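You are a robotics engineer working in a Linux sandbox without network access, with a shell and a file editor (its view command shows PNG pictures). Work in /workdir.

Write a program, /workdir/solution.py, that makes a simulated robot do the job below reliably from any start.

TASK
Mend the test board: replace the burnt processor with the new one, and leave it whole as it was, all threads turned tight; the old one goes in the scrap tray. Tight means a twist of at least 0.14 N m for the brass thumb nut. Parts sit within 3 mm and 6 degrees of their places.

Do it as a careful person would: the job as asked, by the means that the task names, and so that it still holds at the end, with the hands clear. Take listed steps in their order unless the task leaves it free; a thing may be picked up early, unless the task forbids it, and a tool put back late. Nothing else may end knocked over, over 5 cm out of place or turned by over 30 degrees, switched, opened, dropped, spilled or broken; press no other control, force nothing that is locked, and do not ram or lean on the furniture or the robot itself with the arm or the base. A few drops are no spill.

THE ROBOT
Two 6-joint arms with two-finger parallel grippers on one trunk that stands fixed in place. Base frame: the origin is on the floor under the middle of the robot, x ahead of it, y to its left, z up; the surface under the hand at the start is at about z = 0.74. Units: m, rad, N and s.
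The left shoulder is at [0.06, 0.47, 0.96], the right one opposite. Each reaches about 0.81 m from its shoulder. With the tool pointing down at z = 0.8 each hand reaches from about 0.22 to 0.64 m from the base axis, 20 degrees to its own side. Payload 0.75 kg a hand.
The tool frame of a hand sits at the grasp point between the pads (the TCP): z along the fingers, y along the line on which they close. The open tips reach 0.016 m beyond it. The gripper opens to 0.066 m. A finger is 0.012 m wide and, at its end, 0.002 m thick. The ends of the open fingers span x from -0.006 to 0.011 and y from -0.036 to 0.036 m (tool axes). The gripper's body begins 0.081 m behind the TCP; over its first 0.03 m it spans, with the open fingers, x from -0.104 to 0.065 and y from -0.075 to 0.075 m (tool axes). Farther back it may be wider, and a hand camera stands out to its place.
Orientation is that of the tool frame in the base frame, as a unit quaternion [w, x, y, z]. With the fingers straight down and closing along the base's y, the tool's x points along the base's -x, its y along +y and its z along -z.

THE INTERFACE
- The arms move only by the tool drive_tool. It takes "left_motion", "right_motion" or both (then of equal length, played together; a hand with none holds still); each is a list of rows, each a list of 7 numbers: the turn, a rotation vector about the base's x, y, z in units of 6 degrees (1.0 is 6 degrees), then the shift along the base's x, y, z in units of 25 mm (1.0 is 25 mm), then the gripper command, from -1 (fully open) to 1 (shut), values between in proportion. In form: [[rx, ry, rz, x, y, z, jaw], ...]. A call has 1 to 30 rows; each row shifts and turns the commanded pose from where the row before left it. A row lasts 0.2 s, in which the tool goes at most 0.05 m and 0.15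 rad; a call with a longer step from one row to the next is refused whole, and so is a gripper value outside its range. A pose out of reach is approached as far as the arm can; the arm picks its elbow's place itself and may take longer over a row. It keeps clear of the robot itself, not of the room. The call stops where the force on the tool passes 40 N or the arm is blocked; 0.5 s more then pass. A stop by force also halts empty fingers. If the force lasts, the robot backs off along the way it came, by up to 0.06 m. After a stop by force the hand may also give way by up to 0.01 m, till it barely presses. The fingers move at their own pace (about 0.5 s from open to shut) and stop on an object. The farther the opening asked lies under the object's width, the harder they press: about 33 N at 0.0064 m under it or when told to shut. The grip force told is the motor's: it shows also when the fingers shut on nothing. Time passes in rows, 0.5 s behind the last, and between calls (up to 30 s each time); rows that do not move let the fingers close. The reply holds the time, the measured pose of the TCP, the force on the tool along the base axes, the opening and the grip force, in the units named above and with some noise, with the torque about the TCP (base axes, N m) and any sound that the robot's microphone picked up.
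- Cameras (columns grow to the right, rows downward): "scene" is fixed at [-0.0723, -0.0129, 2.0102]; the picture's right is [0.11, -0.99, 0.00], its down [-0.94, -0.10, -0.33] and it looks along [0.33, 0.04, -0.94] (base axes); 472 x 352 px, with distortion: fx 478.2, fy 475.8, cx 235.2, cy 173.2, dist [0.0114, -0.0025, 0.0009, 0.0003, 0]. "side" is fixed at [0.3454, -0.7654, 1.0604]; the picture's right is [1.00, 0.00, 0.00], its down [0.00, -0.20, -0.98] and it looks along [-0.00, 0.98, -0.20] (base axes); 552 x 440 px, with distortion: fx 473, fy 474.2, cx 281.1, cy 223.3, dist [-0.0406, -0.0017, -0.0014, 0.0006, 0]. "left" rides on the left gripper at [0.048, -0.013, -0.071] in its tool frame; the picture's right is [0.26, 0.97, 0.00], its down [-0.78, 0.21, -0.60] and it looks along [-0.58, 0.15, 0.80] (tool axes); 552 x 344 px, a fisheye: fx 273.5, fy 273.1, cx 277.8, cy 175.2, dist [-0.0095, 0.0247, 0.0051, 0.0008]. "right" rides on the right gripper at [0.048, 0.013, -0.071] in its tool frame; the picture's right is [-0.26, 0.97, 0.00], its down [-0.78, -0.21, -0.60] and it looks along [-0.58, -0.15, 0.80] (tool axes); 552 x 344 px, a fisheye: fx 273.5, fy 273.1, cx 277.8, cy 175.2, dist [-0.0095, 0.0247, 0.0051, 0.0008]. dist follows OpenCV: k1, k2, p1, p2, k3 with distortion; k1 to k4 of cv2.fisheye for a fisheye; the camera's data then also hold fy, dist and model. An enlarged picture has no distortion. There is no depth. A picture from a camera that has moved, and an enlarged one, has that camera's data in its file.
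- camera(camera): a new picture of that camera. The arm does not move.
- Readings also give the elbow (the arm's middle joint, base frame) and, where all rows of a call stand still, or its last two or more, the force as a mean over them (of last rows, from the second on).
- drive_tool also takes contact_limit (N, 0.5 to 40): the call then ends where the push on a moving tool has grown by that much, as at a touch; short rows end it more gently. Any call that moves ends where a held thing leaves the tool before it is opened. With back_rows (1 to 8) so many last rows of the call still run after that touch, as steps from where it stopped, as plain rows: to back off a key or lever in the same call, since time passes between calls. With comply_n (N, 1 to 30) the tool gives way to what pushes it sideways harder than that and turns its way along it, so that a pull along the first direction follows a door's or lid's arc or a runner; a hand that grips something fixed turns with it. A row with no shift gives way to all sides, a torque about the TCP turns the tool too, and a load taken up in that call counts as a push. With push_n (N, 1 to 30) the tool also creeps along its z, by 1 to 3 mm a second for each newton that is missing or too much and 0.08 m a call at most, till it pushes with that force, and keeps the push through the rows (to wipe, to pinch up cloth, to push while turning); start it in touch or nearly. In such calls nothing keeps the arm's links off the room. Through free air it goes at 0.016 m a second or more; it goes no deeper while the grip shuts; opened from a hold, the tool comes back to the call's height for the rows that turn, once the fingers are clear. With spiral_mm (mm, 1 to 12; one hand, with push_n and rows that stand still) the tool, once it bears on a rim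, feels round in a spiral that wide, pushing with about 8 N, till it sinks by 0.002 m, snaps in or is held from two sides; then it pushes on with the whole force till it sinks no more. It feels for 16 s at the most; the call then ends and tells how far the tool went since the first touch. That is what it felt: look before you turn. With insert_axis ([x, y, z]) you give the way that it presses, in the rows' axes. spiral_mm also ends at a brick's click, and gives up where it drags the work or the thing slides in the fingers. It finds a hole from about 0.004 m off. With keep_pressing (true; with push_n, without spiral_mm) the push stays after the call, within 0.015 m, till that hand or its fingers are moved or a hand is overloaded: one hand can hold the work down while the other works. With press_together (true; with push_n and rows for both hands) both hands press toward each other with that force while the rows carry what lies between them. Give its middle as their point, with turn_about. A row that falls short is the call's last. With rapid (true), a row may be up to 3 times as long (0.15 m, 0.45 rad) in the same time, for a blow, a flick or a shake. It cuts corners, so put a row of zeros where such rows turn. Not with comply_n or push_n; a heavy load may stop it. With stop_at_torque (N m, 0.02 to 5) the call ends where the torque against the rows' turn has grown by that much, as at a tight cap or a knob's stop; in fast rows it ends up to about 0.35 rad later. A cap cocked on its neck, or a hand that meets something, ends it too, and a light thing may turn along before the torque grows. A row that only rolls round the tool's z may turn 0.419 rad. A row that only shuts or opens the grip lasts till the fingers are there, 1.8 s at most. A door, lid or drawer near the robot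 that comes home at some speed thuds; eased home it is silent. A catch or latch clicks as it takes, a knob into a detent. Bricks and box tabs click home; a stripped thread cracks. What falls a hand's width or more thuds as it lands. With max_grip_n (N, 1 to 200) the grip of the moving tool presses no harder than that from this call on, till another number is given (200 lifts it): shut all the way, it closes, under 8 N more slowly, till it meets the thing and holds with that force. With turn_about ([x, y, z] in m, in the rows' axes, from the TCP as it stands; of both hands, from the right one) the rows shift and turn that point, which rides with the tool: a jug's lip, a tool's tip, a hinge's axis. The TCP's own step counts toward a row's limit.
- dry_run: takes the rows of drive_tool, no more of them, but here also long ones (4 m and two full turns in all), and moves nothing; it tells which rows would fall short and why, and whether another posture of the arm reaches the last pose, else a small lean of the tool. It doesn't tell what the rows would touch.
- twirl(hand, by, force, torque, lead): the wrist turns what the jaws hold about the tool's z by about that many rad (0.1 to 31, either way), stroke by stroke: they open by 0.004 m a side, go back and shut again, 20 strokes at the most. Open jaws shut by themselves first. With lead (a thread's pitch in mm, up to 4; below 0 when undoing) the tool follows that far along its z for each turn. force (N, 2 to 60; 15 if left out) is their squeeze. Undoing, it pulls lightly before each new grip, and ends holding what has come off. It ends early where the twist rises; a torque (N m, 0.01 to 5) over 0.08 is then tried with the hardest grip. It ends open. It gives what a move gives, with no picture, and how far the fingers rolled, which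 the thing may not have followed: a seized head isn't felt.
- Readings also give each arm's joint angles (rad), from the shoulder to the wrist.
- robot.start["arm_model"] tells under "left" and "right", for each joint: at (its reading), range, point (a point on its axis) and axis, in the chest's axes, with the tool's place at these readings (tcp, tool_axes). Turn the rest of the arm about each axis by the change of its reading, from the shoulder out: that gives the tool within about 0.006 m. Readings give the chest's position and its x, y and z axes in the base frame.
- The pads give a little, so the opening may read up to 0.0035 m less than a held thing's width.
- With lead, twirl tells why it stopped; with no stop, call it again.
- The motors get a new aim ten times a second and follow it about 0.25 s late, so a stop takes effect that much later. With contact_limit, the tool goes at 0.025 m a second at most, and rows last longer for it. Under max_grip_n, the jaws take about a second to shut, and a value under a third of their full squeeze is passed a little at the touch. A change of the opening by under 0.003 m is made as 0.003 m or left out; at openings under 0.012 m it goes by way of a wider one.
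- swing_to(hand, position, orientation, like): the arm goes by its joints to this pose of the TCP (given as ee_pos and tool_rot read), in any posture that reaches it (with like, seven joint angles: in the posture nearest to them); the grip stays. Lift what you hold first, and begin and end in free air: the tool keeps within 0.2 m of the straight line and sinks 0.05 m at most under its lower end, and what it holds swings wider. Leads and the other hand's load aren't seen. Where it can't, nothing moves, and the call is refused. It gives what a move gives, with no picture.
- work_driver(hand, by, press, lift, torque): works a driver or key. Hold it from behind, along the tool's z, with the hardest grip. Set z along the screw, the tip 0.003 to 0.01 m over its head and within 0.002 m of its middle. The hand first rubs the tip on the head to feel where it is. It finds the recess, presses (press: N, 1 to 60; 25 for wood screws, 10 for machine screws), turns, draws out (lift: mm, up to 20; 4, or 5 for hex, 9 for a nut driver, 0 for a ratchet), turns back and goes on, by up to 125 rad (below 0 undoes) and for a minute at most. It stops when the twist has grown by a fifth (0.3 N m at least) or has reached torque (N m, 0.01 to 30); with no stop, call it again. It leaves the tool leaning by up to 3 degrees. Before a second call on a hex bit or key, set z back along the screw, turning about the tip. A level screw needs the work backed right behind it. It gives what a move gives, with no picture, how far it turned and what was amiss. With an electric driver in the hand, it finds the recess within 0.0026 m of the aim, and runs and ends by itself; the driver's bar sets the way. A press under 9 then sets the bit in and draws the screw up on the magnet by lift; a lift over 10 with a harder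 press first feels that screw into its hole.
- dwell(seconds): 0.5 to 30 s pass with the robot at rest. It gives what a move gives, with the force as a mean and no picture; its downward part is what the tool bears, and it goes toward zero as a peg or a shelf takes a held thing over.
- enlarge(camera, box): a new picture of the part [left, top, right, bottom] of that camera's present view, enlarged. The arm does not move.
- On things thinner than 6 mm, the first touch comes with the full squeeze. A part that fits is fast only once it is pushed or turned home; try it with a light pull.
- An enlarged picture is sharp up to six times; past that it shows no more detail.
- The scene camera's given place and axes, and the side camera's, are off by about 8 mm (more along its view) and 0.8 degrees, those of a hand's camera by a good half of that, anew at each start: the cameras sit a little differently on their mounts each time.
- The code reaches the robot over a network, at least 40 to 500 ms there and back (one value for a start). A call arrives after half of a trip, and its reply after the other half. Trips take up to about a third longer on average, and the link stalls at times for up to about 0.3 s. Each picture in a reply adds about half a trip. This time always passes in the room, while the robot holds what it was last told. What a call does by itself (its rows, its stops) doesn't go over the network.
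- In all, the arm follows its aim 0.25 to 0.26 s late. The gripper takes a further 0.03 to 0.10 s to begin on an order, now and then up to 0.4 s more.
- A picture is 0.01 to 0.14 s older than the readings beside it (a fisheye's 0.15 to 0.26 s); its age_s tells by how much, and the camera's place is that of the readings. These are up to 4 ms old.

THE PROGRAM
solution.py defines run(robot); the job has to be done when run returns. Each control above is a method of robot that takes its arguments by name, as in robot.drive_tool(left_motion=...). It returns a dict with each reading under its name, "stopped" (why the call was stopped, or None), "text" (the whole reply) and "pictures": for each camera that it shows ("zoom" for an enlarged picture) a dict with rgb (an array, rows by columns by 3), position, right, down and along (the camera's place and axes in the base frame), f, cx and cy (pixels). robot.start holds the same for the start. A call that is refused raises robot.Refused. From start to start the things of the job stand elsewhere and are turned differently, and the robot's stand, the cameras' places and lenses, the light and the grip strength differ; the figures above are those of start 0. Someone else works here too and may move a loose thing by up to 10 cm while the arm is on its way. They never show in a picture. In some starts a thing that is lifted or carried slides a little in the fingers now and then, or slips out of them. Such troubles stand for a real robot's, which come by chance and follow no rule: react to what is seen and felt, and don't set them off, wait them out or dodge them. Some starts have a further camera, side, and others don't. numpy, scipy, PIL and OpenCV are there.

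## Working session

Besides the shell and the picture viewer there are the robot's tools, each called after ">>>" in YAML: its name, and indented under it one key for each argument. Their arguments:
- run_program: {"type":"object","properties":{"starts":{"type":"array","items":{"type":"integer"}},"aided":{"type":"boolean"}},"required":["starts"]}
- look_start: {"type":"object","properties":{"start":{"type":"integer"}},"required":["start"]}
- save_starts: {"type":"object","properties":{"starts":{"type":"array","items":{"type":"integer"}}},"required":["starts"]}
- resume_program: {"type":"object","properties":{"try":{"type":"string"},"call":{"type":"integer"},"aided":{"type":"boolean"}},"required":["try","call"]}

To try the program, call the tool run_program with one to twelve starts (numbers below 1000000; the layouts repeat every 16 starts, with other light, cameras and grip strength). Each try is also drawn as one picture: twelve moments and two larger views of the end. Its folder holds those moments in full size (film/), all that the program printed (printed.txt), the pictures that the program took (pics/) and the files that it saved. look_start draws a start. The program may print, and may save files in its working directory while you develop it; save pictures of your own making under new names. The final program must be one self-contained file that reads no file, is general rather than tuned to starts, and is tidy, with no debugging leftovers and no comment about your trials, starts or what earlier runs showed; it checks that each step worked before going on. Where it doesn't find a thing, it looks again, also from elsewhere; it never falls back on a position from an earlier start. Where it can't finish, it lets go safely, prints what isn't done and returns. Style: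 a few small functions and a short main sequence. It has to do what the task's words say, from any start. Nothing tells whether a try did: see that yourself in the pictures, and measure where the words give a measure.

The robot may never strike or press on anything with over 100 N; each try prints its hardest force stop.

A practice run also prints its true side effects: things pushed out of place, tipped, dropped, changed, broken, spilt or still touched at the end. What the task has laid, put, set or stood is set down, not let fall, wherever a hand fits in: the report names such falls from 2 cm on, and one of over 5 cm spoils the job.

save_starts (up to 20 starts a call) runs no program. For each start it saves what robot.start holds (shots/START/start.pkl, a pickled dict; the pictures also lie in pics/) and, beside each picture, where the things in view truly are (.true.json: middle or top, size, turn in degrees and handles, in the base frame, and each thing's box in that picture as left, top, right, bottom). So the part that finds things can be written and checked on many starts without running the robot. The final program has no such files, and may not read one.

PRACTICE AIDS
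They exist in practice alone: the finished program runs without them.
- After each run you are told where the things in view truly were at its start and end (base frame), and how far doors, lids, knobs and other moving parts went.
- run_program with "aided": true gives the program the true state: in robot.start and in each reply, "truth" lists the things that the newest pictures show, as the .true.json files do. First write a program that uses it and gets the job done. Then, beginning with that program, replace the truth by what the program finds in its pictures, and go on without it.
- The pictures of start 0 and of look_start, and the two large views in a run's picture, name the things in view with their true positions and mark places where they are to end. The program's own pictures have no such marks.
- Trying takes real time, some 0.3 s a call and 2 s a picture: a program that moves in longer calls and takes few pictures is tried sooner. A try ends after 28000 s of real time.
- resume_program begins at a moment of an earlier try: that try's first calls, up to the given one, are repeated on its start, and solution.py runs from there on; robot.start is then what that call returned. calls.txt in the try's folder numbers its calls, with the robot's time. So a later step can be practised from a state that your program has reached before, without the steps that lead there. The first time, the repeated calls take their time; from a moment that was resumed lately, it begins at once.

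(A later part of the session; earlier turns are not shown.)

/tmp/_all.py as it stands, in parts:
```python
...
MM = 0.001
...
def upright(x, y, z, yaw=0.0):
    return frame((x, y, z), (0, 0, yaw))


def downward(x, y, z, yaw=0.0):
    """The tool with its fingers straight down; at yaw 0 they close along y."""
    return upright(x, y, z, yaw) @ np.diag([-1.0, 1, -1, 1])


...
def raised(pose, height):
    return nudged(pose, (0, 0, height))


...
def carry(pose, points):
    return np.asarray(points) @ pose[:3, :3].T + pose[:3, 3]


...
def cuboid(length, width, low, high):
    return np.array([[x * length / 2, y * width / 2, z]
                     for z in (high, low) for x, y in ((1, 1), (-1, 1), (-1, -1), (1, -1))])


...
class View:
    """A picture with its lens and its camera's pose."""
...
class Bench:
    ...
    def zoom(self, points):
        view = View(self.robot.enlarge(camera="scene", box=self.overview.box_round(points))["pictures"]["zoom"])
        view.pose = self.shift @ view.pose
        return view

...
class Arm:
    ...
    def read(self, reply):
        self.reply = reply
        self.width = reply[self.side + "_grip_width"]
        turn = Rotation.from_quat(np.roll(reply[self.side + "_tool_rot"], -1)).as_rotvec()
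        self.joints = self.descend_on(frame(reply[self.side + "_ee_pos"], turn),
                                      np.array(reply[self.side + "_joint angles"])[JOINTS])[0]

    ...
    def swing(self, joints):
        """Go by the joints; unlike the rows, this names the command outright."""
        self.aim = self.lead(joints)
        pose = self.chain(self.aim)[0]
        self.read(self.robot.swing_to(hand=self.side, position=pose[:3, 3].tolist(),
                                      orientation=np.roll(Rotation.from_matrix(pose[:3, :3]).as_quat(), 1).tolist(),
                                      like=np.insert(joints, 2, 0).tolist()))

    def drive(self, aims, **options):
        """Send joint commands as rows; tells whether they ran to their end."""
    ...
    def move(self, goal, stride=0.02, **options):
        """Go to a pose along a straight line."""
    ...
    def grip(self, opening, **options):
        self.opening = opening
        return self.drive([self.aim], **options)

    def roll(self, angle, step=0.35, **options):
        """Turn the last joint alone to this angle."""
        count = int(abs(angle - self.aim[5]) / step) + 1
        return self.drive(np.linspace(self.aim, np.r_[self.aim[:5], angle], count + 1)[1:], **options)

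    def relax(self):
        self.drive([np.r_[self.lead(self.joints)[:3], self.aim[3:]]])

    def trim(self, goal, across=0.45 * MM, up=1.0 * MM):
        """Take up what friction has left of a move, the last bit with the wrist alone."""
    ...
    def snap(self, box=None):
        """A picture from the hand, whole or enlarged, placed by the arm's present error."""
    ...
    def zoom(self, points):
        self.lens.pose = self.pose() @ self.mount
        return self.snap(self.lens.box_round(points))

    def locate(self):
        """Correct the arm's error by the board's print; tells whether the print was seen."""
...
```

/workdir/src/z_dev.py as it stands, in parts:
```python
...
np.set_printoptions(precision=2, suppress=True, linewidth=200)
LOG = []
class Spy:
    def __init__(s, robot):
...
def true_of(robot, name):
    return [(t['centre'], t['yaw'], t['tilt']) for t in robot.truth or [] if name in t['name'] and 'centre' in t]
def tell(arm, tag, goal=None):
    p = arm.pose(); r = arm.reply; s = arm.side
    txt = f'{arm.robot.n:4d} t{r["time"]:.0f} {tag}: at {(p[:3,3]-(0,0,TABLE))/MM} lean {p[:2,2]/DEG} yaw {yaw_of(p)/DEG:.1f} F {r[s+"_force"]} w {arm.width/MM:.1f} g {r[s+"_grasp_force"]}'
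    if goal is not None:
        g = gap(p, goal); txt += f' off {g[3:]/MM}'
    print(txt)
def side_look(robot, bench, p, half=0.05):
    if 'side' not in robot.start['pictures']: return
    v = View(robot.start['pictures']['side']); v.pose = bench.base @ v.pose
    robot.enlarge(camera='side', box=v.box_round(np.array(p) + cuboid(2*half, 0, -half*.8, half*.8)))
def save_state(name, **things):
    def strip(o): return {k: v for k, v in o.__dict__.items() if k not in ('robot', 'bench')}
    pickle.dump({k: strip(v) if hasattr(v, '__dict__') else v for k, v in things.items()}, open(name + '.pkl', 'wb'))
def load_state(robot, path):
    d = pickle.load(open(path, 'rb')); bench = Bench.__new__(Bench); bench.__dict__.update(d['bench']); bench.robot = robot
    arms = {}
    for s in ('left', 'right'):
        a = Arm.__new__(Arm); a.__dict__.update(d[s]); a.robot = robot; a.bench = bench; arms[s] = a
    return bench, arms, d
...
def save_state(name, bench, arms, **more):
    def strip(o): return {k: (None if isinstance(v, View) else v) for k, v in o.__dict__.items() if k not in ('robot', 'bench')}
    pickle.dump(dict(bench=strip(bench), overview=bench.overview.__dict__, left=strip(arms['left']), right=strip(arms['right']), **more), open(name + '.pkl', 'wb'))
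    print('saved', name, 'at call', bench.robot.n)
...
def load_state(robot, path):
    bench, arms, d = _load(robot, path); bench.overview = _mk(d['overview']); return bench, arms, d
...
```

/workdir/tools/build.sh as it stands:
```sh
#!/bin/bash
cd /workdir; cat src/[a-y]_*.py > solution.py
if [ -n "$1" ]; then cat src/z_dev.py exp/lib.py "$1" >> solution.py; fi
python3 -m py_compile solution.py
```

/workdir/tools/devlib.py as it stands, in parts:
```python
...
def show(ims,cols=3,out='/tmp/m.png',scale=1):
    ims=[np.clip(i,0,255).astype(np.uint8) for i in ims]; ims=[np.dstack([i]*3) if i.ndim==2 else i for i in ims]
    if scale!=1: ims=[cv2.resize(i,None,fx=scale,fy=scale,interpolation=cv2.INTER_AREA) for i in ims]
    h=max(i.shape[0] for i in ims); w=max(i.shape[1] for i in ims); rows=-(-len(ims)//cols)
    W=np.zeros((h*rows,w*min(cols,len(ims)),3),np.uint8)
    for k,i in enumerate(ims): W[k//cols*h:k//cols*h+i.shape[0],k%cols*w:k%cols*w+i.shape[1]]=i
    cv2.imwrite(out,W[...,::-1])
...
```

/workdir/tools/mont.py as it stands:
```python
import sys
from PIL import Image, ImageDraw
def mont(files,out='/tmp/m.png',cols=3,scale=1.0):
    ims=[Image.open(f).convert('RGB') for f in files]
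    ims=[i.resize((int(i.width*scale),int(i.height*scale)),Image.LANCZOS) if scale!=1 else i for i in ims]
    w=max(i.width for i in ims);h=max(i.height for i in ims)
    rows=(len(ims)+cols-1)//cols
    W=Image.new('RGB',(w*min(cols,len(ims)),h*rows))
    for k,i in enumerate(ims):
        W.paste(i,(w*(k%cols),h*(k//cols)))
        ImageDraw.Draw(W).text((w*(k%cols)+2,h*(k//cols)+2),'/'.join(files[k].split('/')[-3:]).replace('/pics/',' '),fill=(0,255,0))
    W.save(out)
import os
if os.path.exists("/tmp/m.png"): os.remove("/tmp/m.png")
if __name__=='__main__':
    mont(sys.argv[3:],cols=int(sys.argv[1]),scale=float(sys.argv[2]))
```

View /tmp/m.png

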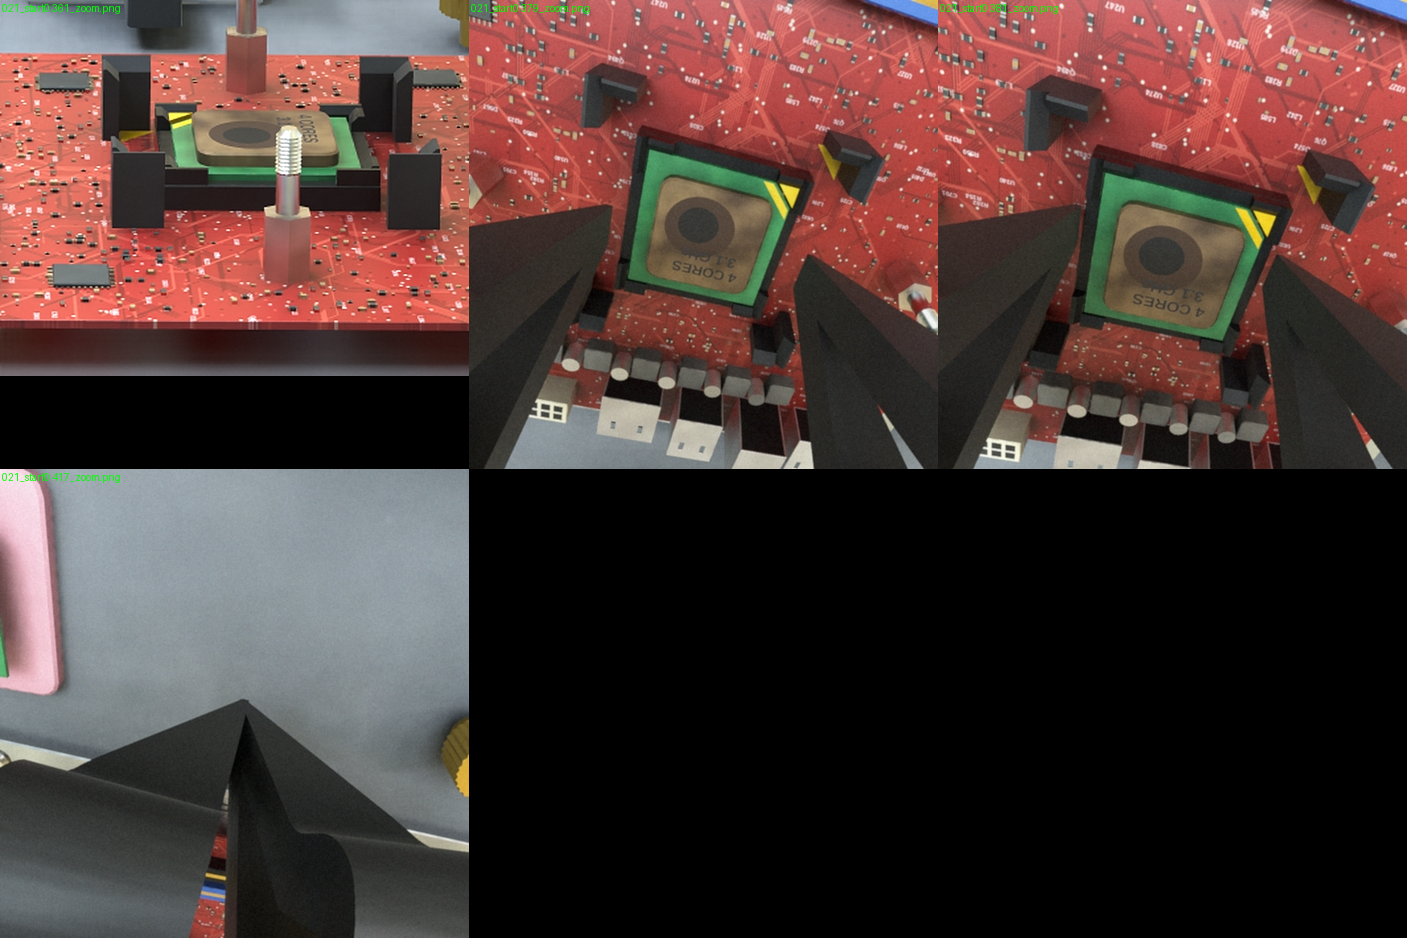

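```bash
cd /workdir && python3 - <<'E'
import re
s=open('src/z_dev.py').read()
s=s.replace("""    if 'side' not in robot.start['pictures']: return
    v = View(robot.start['pictures']['side']); v.pose""","""    pics = robot.start['pictures'] if 'arm_model' in robot.start and 'scene' in robot.start['pictures'] and robot.start['time'] < 1 else pickle.load(open('/workdir/shots/%d/start.pkl' % START[0], 'rb'))['pictures']
    if 'side' not in pics: return
    v = View(pics['side']); v.pose""").replace("LOG = []\n","LOG = []; START = [0]\n")
open('src/z_dev.py','w').write(s)
E
cat > exp/e11.py <<'E'
def experiment(robot):
    bench, arms, d = load_state(robot, '/workdir/runs/016_start0/s5.pkl'); a = arms['left']; a.read(robot.start); a.bias = np.zeros((2, 6))
    def chips(): return true_of(robot, 'burnt')
    B = [150, 20, 390, 260]
    a.swing(a.joints); a.grip(0.042)
    for z in (0.82, 0.783):
        g = downward(0.003, 0, z, 0); a.move(g); a.locate(); a.trim(g, 0.6 * MM); tell(a, 'over', g)
    g = downward(0.003, 0, 0.775, 0); a.move(raised(g, -0.003), stride=0.003); tell(a, 'down', g); side_look(robot, bench, (0, 0, 0.765), 0.04)
    a.grip(0.0, max_grip_n=15); tell(a, 'gripped', g)
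    a.move(raised(g, 0.012), stride=0.003); a.locate(); tell(a, 'lifted', g); a.snap(B); side_look(robot, bench, (0, 0, 0.77), 0.04); print(chips())
    if a.width < .03 or a.width > .04: return
    a.move(raised(g, 0.045)); 
    g = downward(-0.14, -0.02, 0.740 + 0.016, 0); a.move(raised(g, 0.064)); print(a.locate()); side_look(robot, bench, (0, 0, 0.765), 0.04)
    a.move(raised(g, 0.008)); print(a.locate()); a.snap(B); a.move(raised(g, -0.004), stride=0.002); tell(a, 'pressed', g); a.relax(); a.grip(0.047); print(chips())
    a.move(raised(g, 0.02)); a.snap(B); print(chips())
    for yaw in (0, 1.57):
        a.move(downward(-0.03, 0, 0.83, yaw) if yaw == 0 else downward(0, 0, 0.82, yaw)); a.locate(); a.zoom(carry(upright(0, 0, .76), cuboid(.07, .07, 0, 0)))
    a.move(downward(-0.14, -0.02, 0.83, 0)); a.locate()
    a.move(raised(g, 0.015)); a.move(raised(g, -0.004), stride=0.003); tell(a, 'pressed', g); a.grip(0.0); tell(a, 'gripped', g)
    a.move(raised(g, 0.02), stride=0.004); tell(a, 'lifted', g); a.snap(B); print(chips())
    save_state('s6', bench, arms)
E
tools/build.sh exp/e11.py
```

```text
(no output)
```

>>> resume_program:
  try: "016_start0"
  call: 320
  aided: true

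```text
start 0: the program ran to its end; ended at 504 s after 46 calls; force stops 0; side effects: rig burnt is still touched; picture: runs/022_start0/film.png
truly, at the start (base frame, m): new processor middle [0.267, 0.008, 0.755], turned -86.0 degrees; finned aluminium block middle [0.412, 0.112, 0.78], turned -90.0 degrees; black clamp bar middle [0.412, 0.112, 0.773], turned -90.0 degrees; brass thumb nut middle [0.412, 0.172, 0.788], turned -90.0 degrees; brass thumb nut middle [0.412, 0.052, 0.788], turned -90.0 degrees; rig scrap top [0.437, -0.088, 0.744], turned -90.0 degrees; pink chip rest middle [0.262, 0.317, 0.746], turned -90.0 degrees; pink chip rest middle [0.267, 0.008, 0.746], turned -86.0 degrees; scrap tray middle [0.437, -0.088, 0.751], turned -90.0 degrees; swab tube middle [0.315, 0.507, 0.781], turned -90.0 degrees; black blower middle [0.267, -0.265, 0.745], turned -98.0 degrees; disk caddy middle [0.387, -0.263, 0.745], turned -87.0 degrees; test board leaflet middle [0.689, 0.059, 0.873], turned -72.0 degrees; green swab lid middle [0.315, 0.563, 0.748], turned -90.0 degrees; yellow dusting brush middle [0.315, 0.62, 0.785], turned -90.0 degrees
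truly, at the end (base frame, m): new processor middle [0.267, 0.008, 0.755], turned -86.0 degrees; finned aluminium block middle [0.395, 0.31, 0.757], turned -90.0 degrees; black clamp bar middle [0.395, 0.31, 0.75], turned -90.0 degrees; brass thumb nut middle [0.475, 0.252, 0.75], turned -73.0 degrees; brass thumb nut middle [0.273, 0.163, 0.75], turned -46.0 degrees; burnt processor middle [0.271, 0.093, 0.761], turned -90.0 degrees; rig scrap top [0.437, -0.088, 0.744], turned -90.0 degrees; pink chip rest middle [0.267, 0.008, 0.746], turned -86.0 degrees; pink chip rest middle [0.262, 0.317, 0.746], turned -90.0 degrees; scrap tray middle [0.437, -0.088, 0.751], turned -90.0 degrees; blue main board middle [0.327, -0.41, 0.748], turned -88.0 degrees; black blower middle [0.267, -0.265, 0.745], turned -98.0 degrees; pink cooler rest middle [0.497, -0.36, 0.748], turned -90.0 degrees; disk caddy middle [0.387, -0.263, 0.745], turned -87.0 degrees; copper heat pipe middle [0.497, -0.358, 0.753], turned -90.0 degrees; right lid hinge middle [0.597, -0.465, 0.766], turned -85.0 degrees
   9 t464 over: at [ 2.85  0.55 79.72] lean [ 0.21 -0.17] yaw 0.0 F [-1.2, 0.4, -1.2] w 42.2 g 0.1 off [-0.15  0.55 -0.28]
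  14 t468 over: at [ 2.96  0.24 42.63] lean [-0.1   0.06] yaw -0.1 F [4.8, -3.1, -1.4] w 42.2 g 0.0 off [-0.04  0.24 -0.37]
  15 t470 down: at [ 2.04  1.11 35.58] lean [ 0.12 -0.07] yaw -0.2 F [-3.2, 4.2, 11.1] w 41.4 g 0.0 off [-0.96  1.11  0.58]
  17 t471 gripped: at [ 2.04 -0.3  35.49] lean [ 0.12 -0.07] yaw -0.2 F [-8.9, 7.7, 10.0] w 36.9 g 15.6 off [-0.96 -0.3   0.49]
  19 t472 lifted: at [ 2.2  -0.03 45.84] lean [-0.15  0.08] yaw -0.2 F [0.3, -1.7, -7.0] w 36.9 g 15.5 off [-0.8  -0.03 10.84]
[([0.412, 0.112, 0.773], -90.0, 0)]
True
True
  29 t482 pressed: at [-139.28  -21.88   16.32] lean [ 0.32 -0.52] yaw -0.1 F [-3.8, 6.7, 9.2] w 36.9 g 15.6 off [ 0.72 -1.88  0.32]
[([0.271, 0.089, 0.742], -90.0, 0)]
[([0.271, 0.089, 0.742], -90.0, 0)]
  43 t501 pressed: at [-140.05  -20.33   16.49] lean [-0.19 -0.04] yaw -0.5 F [-8.3, 11.9, 12.3] w 46.0 g 0.0 off [-0.05 -0.33  0.49]
  44 t502 gripped: at [-138.38  -22.96   16.58] lean [ 0.24 -0.41] yaw -0.3 F [-1.9, 3.9, 8.9] w 36.9 g 12.6 off [ 1.62 -2.96  0.58]
  45 t504 lifted: at [-140.68  -18.97   35.17] lean [-0.08  0.07] yaw -0.1 F [5.3, -9.7, -7.7] w 36.9 g 12.9 off [-0.68  1.03 19.17]
[([0.271, 0.093, 0.761], -90.0, 0)]
saved s6 at call 46
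```

```bash
cd /workdir && ls runs/022_start0/pics | grep zoom.png | tr '\n' ' '; python3 tools/mont.py 3 0.85 $(ls runs/022_start0/pics/*zoom.png | sed -n '2,10p')
```

```text
362_zoom.png 378_zoom.png 382_zoom.png 383_zoom.png 388_zoom.png 391_zoom.png 396_zoom.png 399_zoom.png 402_zoom.png 410_zoom.png 
```

View /tmp/m.png

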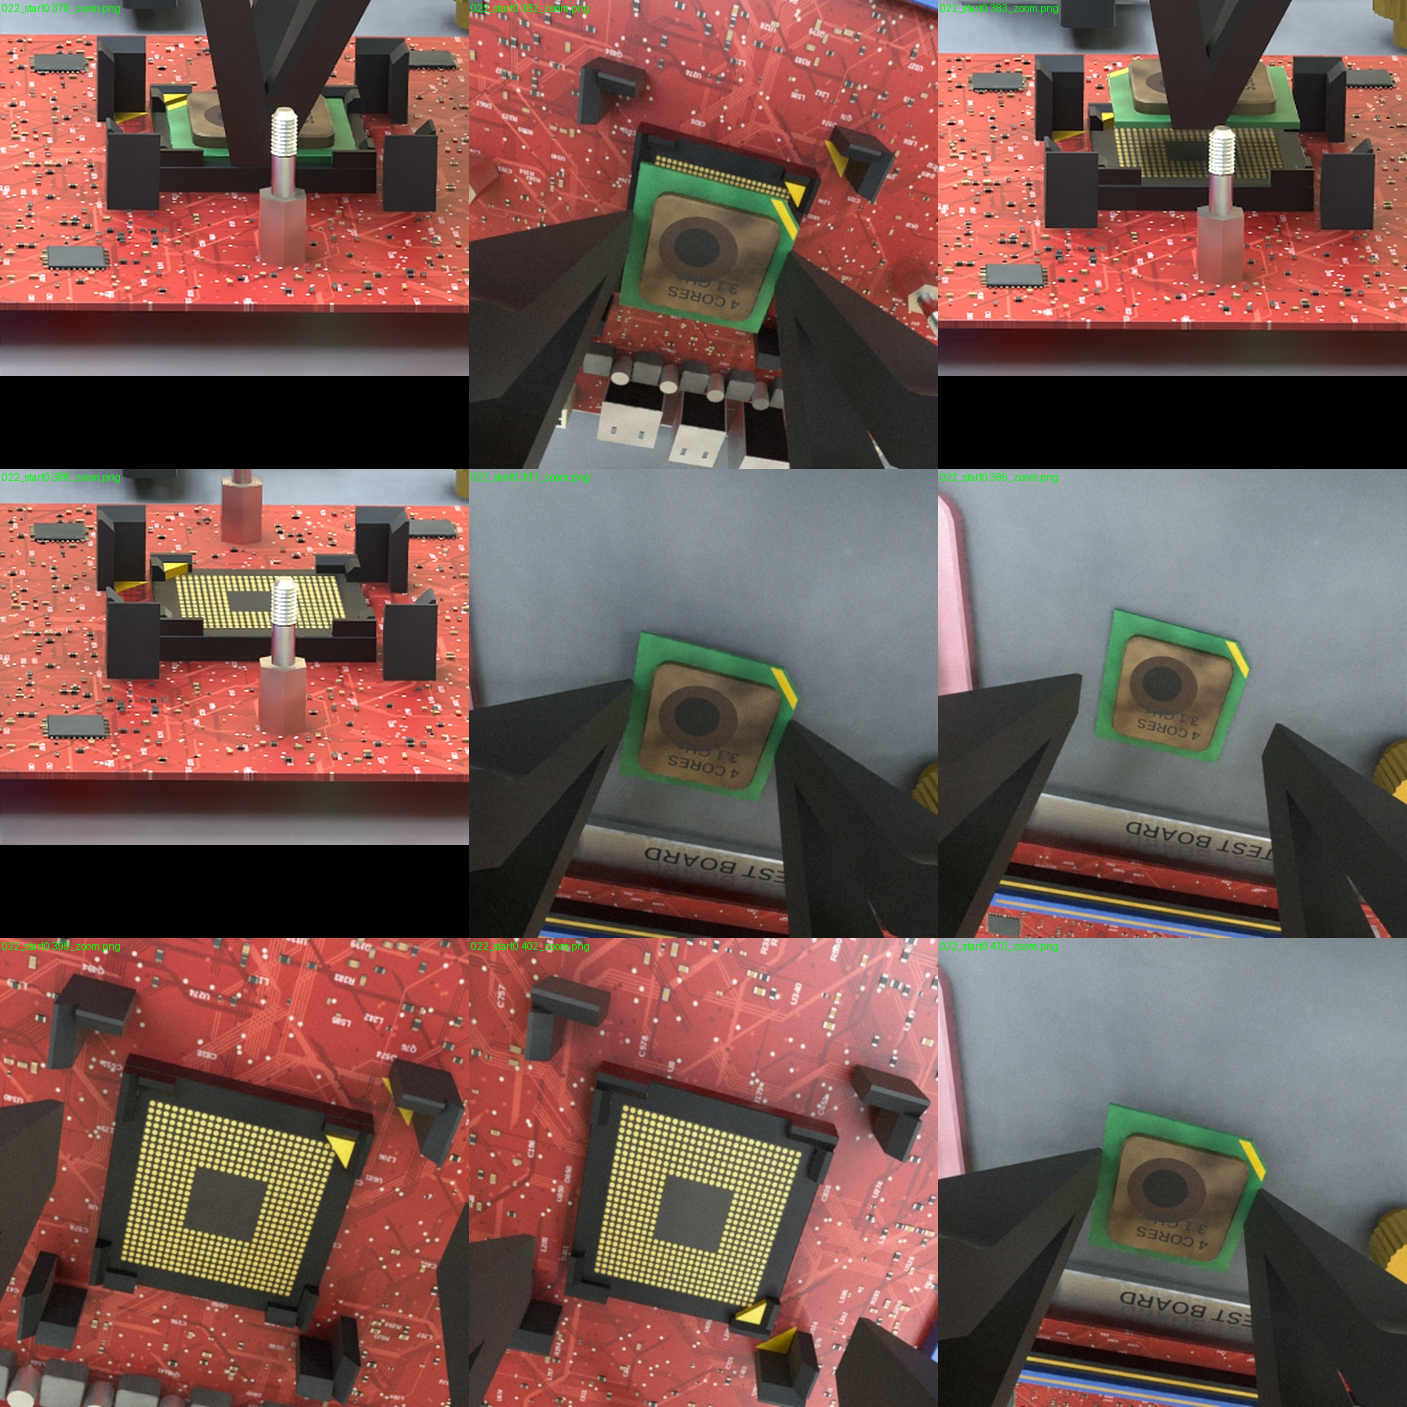

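```bash
cd /workdir
tail -22 runs/015_start0/printed.txt; python3 - <<'E'
import pickle,numpy as np
L=pickle.load(open('/workdir/runs/015_start0/log.pkl','rb'))
for n,name,kw,r in L[-8:]:
    if name=='drive_tool': print(n,len(kw['left_motion']),{k:v for k,v in kw.items() if 'motion' not in k},r['left_torque'],r['left_joint angles'][-1],r['stopped'])
print(L[-1][3].get('text'), [l[3]['text'] for l in L if l[3].get('stopped')])
E
```

```text
  15 t187 turned: at [ 1.5  59.18 68.71] lean [ 0.34 -0.21] yaw 159.0 F [-4.8, 4.2, 9.5] w 20.1 g 33.0 off [ 0.7  -0.42 -4.29]
([0.412, 0.172, 0.792], 86.0, 0) -2.8806004835317 [0.14, 0.29, 0.01]
  16 t188 pulled: at [ 1.04 60.72 68.74] lean [ 0.14 -0.16] yaw 159.1 F [5.7, -3.4, -13.5] w 20.1 g 32.9 off [-0.46  1.54  0.03]
  35 t220 turned: at [ 1.25 59.39 66.92] lean [ 0.15 -0.56] yaw 159.4 F [-0.6, 1.7, -1.3] w 20.1 g 32.9 off [ 0.45 -0.21 -6.08]
([0.412, 0.172, 0.792], 115.0, 0) -2.882448546742407 [0.0, 0.05, 0.08]
  48 t246 turned: at [ 0.65 59.45 67.28] lean [ 0.41 -0.25] yaw 159.1 F [-0.1, -0.4, 0.6] w 20.1 g 32.8 off [-0.15 -0.15 -5.72]
([0.412, 0.172, 0.791], 144.0, 0) -2.882382554721354 [0.1, 0.32, 0.11]
  67 t277 turned: at [ 0.16 59.69 64.52] lean [ 0.32 -0.26] yaw 159.0 F [-1.6, 0.9, -0.4] w 20.1 g 33.0 off [-0.64  0.09 -8.48]
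([0.412, 0.172, 0.79], 173.0, 0) -2.8850371021812204 [0.08, 0.1, 0.04]
  86 t309 turned: at [ 0.87 59.43 64.45] lean [ 0.51 -0.43] yaw 159.2 F [2.5, -1.5, 0.9] w 20.1 g 33.0 off [ 0.07 -0.17 -8.55]
([0.412, 0.172, 0.789], -158.0, 0) -2.8858040443291753 [0.19, 0.36, 0.08]
  97 t332 turned: at [-0.18 59.83 64.32] lean [ 0.35 -0.38] yaw 159.1 F [-1.4, 0.5, -0.2] w 20.1 g 33.2 off [-0.98  0.23 -8.68]
([0.412, 0.172, 0.789], -128.0, 0) -2.8890758576188302 [-0.21, 0.08, 0.08]
   [112 drive_tool] stopped=stopped in row 24 (left hand): the torque grew by the amount asked; the commanded pose is now the measured one
 113 t358 turned: at [-0.67 60.92 62.74] lean [-0.23 -0.14] yaw -44.6 F [5.9, -4.5, 2.7] w 20.1 g 32.7 off [ -1.47   1.32 -10.26]
([0.412, 0.172, 0.788], 59.0, 0) -0.15336673964867675 [0.06, 0.26, -0.14]
-0.459, 1.261]
left joints allow a turn about the tool's z of: [2.793, -3.142]
chest position: [-0.0001, 0.0002, 0.96]
chest axes: [[1.0, 0.0, 0.0001], [0.0, 1.0, 0.0], [-0.0001, 0.0, 1.0]]
stopped in row 24 (left hand): the torque grew by the amount asked; the commanded pose is now the measured one
saved s3 at call 113
106 1 {} [-0.08, -0.25, 0.01] 2.894 None
107 1 {} [-0.2, -0.2, 0.04] 2.894 None
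108 1 {} [0.09, 0.25, 0.02] 2.896 None
109 1 {} [0.14, 0.21, 0.01] 2.896 None
110 1 {} [0.16, 0.22, 0.02] 2.896 None
111 1 {} [-0.22, -0.3, 0.02] 2.897 None
112 30 {'stop_at_torque': 0.1} [0.06, 0.26, -0.14] -0.155 stopped in row 24 (left hand): the torque grew by the amount asked; the commanded pose is now the measured one
taken ["time: 357.8\nleft_ee_pos: [0.4132, 0.178, 0.8036]\nleft_tool_rot: [-0.024, 0.406, 0.914, 0.001]\nleft_force: [5.9, -4.5, 2.7]\nleft_torque: [0.06, 0.26, -0.14]\nleft_grip_width: 0.0201\nleft_grasp_force: 32.7\nleft_joint angles: [0.688, 0.607, 0.0, 1.564, 0.012, 1.018, -0.155]\nleft_elbow: [0.2302, 0.33, 1.172]\nright_ee_pos: [0.2996, -0.5202, 1.0208]\nright_tool_rot: [0.0, 0.001, 1.0, -0.001]\nright_force: [0.0, -0.2, 0.1]\nright_torque: [-0.01, 0.01, 0.0]\nright_grip_width: 0.0661\nright_grasp_force: 0.1\nright_joint angles: [-0.206, -0.368, 0.0, 2.075, -0.002, 1.436, -0.204]\nright_elbow: [0.0089, -0.459, 1.261]\nleft joints allow a turn about the tool's z of: [2.793, -3.142]\nchest position: [-0.0001, 0.0002, 0.96]\nchest axes: [[1.0, 0.0, 0.0001], [0.0, 1.0, 0.0], [-0.0001, 0.0, 1.0]]\nstopped in row 24 (left hand): the torque grew by the amount asked; the commanded pose is now the measured one"]
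```

```bash
cd /workdir && tail -4 runs/015_start0/calls.txt; cat > exp/e12.py <<'E'
def experiment(robot):
    bench, arms, d = load_state(robot, '/workdir/runs/015_start0/s3.pkl'); a = arms['left']; a.read(robot.start); a.bias = np.zeros((2, 6)); a.aim = a.joints.copy(); a.opening = 0
    a.roll(0.6, 0.3); out = []
    for k in range(48):
        a.roll(a.aim[5] - 0.03); out.append((a.aim[5], a.joints[5], (a.joints[5] - a.aim[5]) * 1000, a.reply['left_torque'][2], true_of(robot, 'nut')[0][1]))
        if a.reply['left_torque'][2] > 0.45: break
    for o in out[8:]: print(np.round(o, 3).tolist())
E
tools/build.sh exp/e12.py
```

```text
250 347.7 s drive_tool
251 348.8 s drive_tool
252 357.8 s drive_tool
253 357.9 s camera
```

>>> resume_program:
  try: "015_start0"
  call: 251
  aided: true

```text
start 0: the program ran to its end; ended at 394 s after 49 calls; force stops 0; side effects: rig nut a is still touched; picture: runs/023_start0/film.png
truly, at the start (base frame, m): new processor middle [0.267, 0.008, 0.755], turned -86.0 degrees; finned aluminium block middle [0.412, 0.112, 0.78], turned -90.0 degrees; black clamp bar middle [0.412, 0.112, 0.773], turned -90.0 degrees; brass thumb nut middle [0.412, 0.172, 0.788], turned -90.0 degrees; brass thumb nut middle [0.412, 0.052, 0.788], turned -90.0 degrees; rig scrap top [0.437, -0.088, 0.744], turned -90.0 degrees; pink chip rest middle [0.262, 0.317, 0.746], turned -90.0 degrees; pink chip rest middle [0.267, 0.008, 0.746], turned -86.0 degrees; scrap tray middle [0.437, -0.088, 0.751], turned -90.0 degrees; swab tube middle [0.315, 0.507, 0.781], turned -90.0 degrees; black blower middle [0.267, -0.265, 0.745], turned -98.0 degrees; disk caddy middle [0.387, -0.263, 0.745], turned -87.0 degrees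; test board leaflet middle [0.689, 0.059, 0.873], turned -72.0 degrees; green swab lid middle [0.315, 0.563, 0.748], turned -90.0 degrees; yellow dusting brush middle [0.315, 0.62, 0.785], turned -90.0 degrees
truly, at the end (base frame, m): new processor middle [0.267, 0.008, 0.755], turned -86.0 degrees; finned aluminium block middle [0.412, 0.112, 0.78], turned -90.0 degrees; black clamp bar middle [0.411, 0.112, 0.773], turned -90.0 degrees; brass thumb nut middle [0.412, 0.172, 0.788], turned 24.0 degrees; brass thumb nut middle [0.412, 0.052, 0.788], turned -90.0 degrees; rig scrap top [0.437, -0.088, 0.744], turned -90.0 degrees; pink chip rest middle [0.262, 0.317, 0.746], turned -90.0 degrees; pink chip rest middle [0.267, 0.008, 0.746], turned -86.0 degrees; scrap tray middle [0.437, -0.088, 0.751], turned -90.0 degrees; test board leaflet middle [0.689, 0.059, 0.873], turned -72.0 degrees; blue main board middle [0.327, -0.41, 0.748], turned -88.0 degrees; swab tube middle [0.315, 0.507, 0.781], turned -90.0 degrees; pink cooler rest middle [0.497, -0.36, 0.748], turned -90.0 degrees; black blower middle [0.267, -0.265, 0.745], turned -98.0 degrees; disk caddy middle [0.387, -0.263, 0.745], turned -87.0 degrees; copper heat pipe middle [0.497, -0.358, 0.753], turned -90.0 degrees
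[0.33, 0.331, 1.393, 0.07, 88.0]
[0.3, 0.297, -2.675, 0.1, 86.0]
[0.27, 0.274, 3.539, 0.11, 84.0]
[0.24, 0.245, 4.949, 0.16, 83.0]
[0.21, 0.207, -2.931, 0.09, 81.0]
[0.18, 0.185, 5.249, 0.11, 80.0]
[0.15, 0.153, 2.715, 0.11, 78.0]
[0.12, 0.129, 9.015, 0.15, 76.0]
[0.09, 0.097, 6.993, 0.12, 75.0]
[0.06, 0.071, 10.713, 0.15, 73.0]
[0.03, 0.039, 8.575, 0.11, 71.0]
[-0.0, 0.01, 10.013, 0.09, 70.0]
[-0.03, -0.014, 15.839, 0.18, 68.0]
[-0.06, -0.045, 15.446, 0.13, 67.0]
[-0.09, -0.076, 13.827, 0.18, 65.0]
[-0.12, -0.099, 21.477, 0.2, 64.0]
[-0.15, -0.136, 14.374, 0.12, 61.0]
[-0.18, -0.161, 18.602, 0.2, 60.0]
[-0.21, -0.191, 18.902, 0.18, 58.0]
[-0.24, -0.221, 19.308, 0.22, 57.0]
[-0.27, -0.25, 20.229, 0.14, 55.0]
[-0.3, -0.276, 23.62, 0.25, 53.0]
[-0.33, -0.303, 27.417, 0.24, 52.0]
[-0.36, -0.337, 23.057, 0.19, 50.0]
[-0.39, -0.362, 28.416, 0.27, 48.0]
[-0.42, -0.394, 26.159, 0.19, 47.0]
[-0.45, -0.419, 30.957, 0.22, 45.0]
[-0.48, -0.453, 27.22, 0.19, 43.0]
[-0.51, -0.478, 32.482, 0.25, 42.0]
[-0.54, -0.51, 30.168, 0.2, 40.0]
[-0.57, -0.536, 34.348, 0.24, 39.0]
[-0.6, -0.566, 33.995, 0.12, 37.0]
[-0.63, -0.593, 37.493, 0.22, 35.0]
[-0.66, -0.625, 34.586, 0.22, 34.0]
[-0.69, -0.652, 38.024, 0.25, 32.0]
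[-0.72, -0.682, 38.156, 0.18, 30.0]
[-0.75, -0.705, 45.469, 0.28, 29.0]
[-0.78, -0.74, 39.873, 0.21, 27.0]
[-0.81, -0.765, 44.884, 0.25, 26.0]
[-0.84, -0.796, 43.858, 0.27, 24.0]
```

```bash
cd /workdir && cat > exp/e12.py <<'E'
def experiment(robot):
    bench, arms, d = load_state(robot, '/workdir/runs/015_start0/s3.pkl'); a = arms['left']; a.read(robot.start); a.bias = np.zeros((2, 6)); a.aim = a.joints.copy(); a.opening = 0
    a.roll(0.8, 0.3); out = []
    for k in range(19):
        a.roll(a.aim[5] - 0.2, 0.1); t = []; q = []
        for i in range(4): a.drive([a.aim] * 3); t.append(a.reply['left_torque'][2]); q.append(a.joints[5])
        out.append((a.aim[5], (np.mean(q) - a.aim[5]) * 1000, np.mean(t), np.std(t), true_of(robot, 'nut')[0][1]))
        print(np.round(out[-1], 3).tolist())
E
tools/build.sh exp/e12.py
```

```text
(no output)
```

>>> resume_program:
  try: "015_start0"
  call: 251
  aided: true

```text
start 0: the program ran to its end; ended at 472 s after 96 calls; force stops 0; side effects: rig nut a is still touched; picture: runs/024_start0/film.png
truly, at the start (base frame, m): new processor middle [0.267, 0.008, 0.755], turned -86.0 degrees; finned aluminium block middle [0.412, 0.112, 0.78], turned -90.0 degrees; black clamp bar middle [0.412, 0.112, 0.773], turned -90.0 degrees; brass thumb nut middle [0.412, 0.172, 0.788], turned -90.0 degrees; brass thumb nut middle [0.412, 0.052, 0.788], turned -90.0 degrees; rig scrap top [0.437, -0.088, 0.744], turned -90.0 degrees; pink chip rest middle [0.262, 0.317, 0.746], turned -90.0 degrees; pink chip rest middle [0.267, 0.008, 0.746], turned -86.0 degrees; scrap tray middle [0.437, -0.088, 0.751], turned -90.0 degrees; swab tube middle [0.315, 0.507, 0.781], turned -90.0 degrees;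 black blower middle [0.267, -0.265, 0.745], turned -98.0 degrees; disk caddy middle [0.387, -0.263, 0.745], turned -87.0 degrees; test board leaflet middle [0.689, 0.059, 0.873], turned -72.0 degrees; green swab lid middle [0.315, 0.563, 0.748], turned -90.0 degrees; yellow dusting brush middle [0.315, 0.62, 0.785], turned -90.0 degrees
truly, at the end (base frame, m): new processor middle [0.267, 0.008, 0.755], turned -86.0 degrees; finned aluminium block middle [0.412, 0.112, 0.78], turned -90.0 degrees; black clamp bar middle [0.411, 0.112, 0.773], turned -90.0 degrees; brass thumb nut middle [0.412, 0.172, 0.788], turned -31.0 degrees; brass thumb nut middle [0.412, 0.052, 0.788], turned -89.0 degrees; rig scrap top [0.437, -0.088, 0.744], turned -90.0 degrees; pink chip rest middle [0.267, 0.008, 0.746], turned -86.0 degrees; pink chip rest middle [0.262, 0.317, 0.746], turned -90.0 degrees; scrap tray middle [0.437, -0.088, 0.751], turned -90.0 degrees; test board leaflet middle [0.689, 0.059, 0.873], turned -72.0 degrees; blue main board middle [0.327, -0.41, 0.748], turned -88.0 degrees; swab tube middle [0.315, 0.507, 0.781], turned -90.0 degrees; pink cooler rest middle [0.497, -0.36, 0.748], turned -90.0 degrees; black blower middle [0.267, -0.265, 0.745], turned -98.0 degrees; disk caddy middle [0.387, -0.263, 0.745], turned -87.0 degrees; copper heat pipe middle [0.497, -0.358, 0.753], turned -90.0 degrees
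[0.6, -18.232, 0.045, 0.018, 102.0]
[0.4, -6.196, 0.12, 0.016, 91.0]
[0.2, -2.804, 0.078, 0.025, 80.0]
[0.0, 2.586, 0.105, 0.021, 69.0]
[-0.2, 8.09, 0.098, 0.03, 58.0]
[-0.4, 15.551, 0.13, 0.017, 46.0]
[-0.6, 25.24, 0.18, 0.025, 36.0]
[-0.8, 24.894, 0.14, 0.019, 25.0]
[-1.0, 29.986, 0.168, 0.039, 14.0]
[-1.2, 39.41, 0.185, 0.04, 4.0]
[-1.4, 44.634, 0.212, 0.043, -6.0]
[-1.6, 43.186, 0.238, 0.04, -17.0]
[-1.8, 41.383, 0.155, 0.03, -27.0]
[-2.0, 42.841, 0.218, 0.043, -30.0]
[-2.2, 42.037, 0.19, 0.022, -31.0]
[-2.4, 27.399, 0.11, 0.04, -31.0]
[-2.6, 32.264, 0.138, 0.015, -31.0]
[-2.8, 17.88, 0.075, 0.017, -31.0]
   [92 drive_tool] stopped=stopped in row 3 (left hand): the held thing left the tool; the commanded pose is now the measured one
[-2.987, 0.411, 0.008, 0.016, -31.0]
```

```bash
cd /workdir
cat > /tmp/v.py <<'E'
exec(open('/workdir/tools/devlib.py').read())
ims=[]
for s in (2,6,7,9,12,13,26,31):
    L=pickle.load(open(f'/workdir/runs/007_start{s}/log.pkl','rb'))
    if s==2: print([ (l[0] if not isinstance(l,dict) else l.keys()) for l in L][:40])
    for l in L:
        if l[0] in('chip','tray'):
            p=[x for x in l if isinstance(x,dict) and 'pictures' in x][0]['pictures']['zoom']; ims.append(cv2.resize(p['rgb'],(300,224)))
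show(ims,4)
E
python3 /tmp/v.py
```

```text
[dict_keys(['kind', 'r']), dict_keys(['kind', 'h', 'p', 'R', 'r']), dict_keys(['kind', 'h', 'p', 'R', 'r']), dict_keys(['kind', 'cam', 'box', 'pic', 'r', 'tag']), dict_keys(['kind', 'cam', 'box', 'pic', 'r', 'tag']), dict_keys(['kind', 'cam', 'box', 'pic', 'r', 'tag']), dict_keys(['kind', 'cam', 'box', 'pic', 'r', 'tag']), dict_keys(['kind', 'cam', 'box', 'pic', 'r', 'tag']), dict_keys(['kind', 'cam', 'box', 'pic', 'r', 'tag']), dict_keys(['kind', 'cam', 'box', 'pic', 'r', 'tag']), dict_keys(['kind', 'cam', 'box', 'pic', 'r', 'tag']), dict_keys(['kind', 'h', 'p', 'R', 'r']), dict_keys(['kind', 'cam', 'box', 'pic', 'r', 'tag']), dict_keys(['kind', 'h', 'p', 'R', 'r']), dict_keys(['kind', 'cam', 'box', 'pic', 'r', 'tag']), dict_keys(['kind', 'h', 'p', 'R', 'r']), dict_keys(['kind', 'cam', 'box', 'pic', 'r', 'tag']), dict_keys(['kind', 'h', 'p', 'R', 'r']), dict_keys(['kind', 'cam', 'box', 'pic', 'r', 'tag']), dict_keys(['kind', 'h', 'p', 'R', 'r']), dict_keys(['kind', 'cam', 'box', 'pic', 'r', 'tag'])]Traceback (most recent call last):
  File "/tmp/v.py", line 7, in <module>
    if l[0] in('chip','tray'):
       ~^^^
KeyError: 0
```

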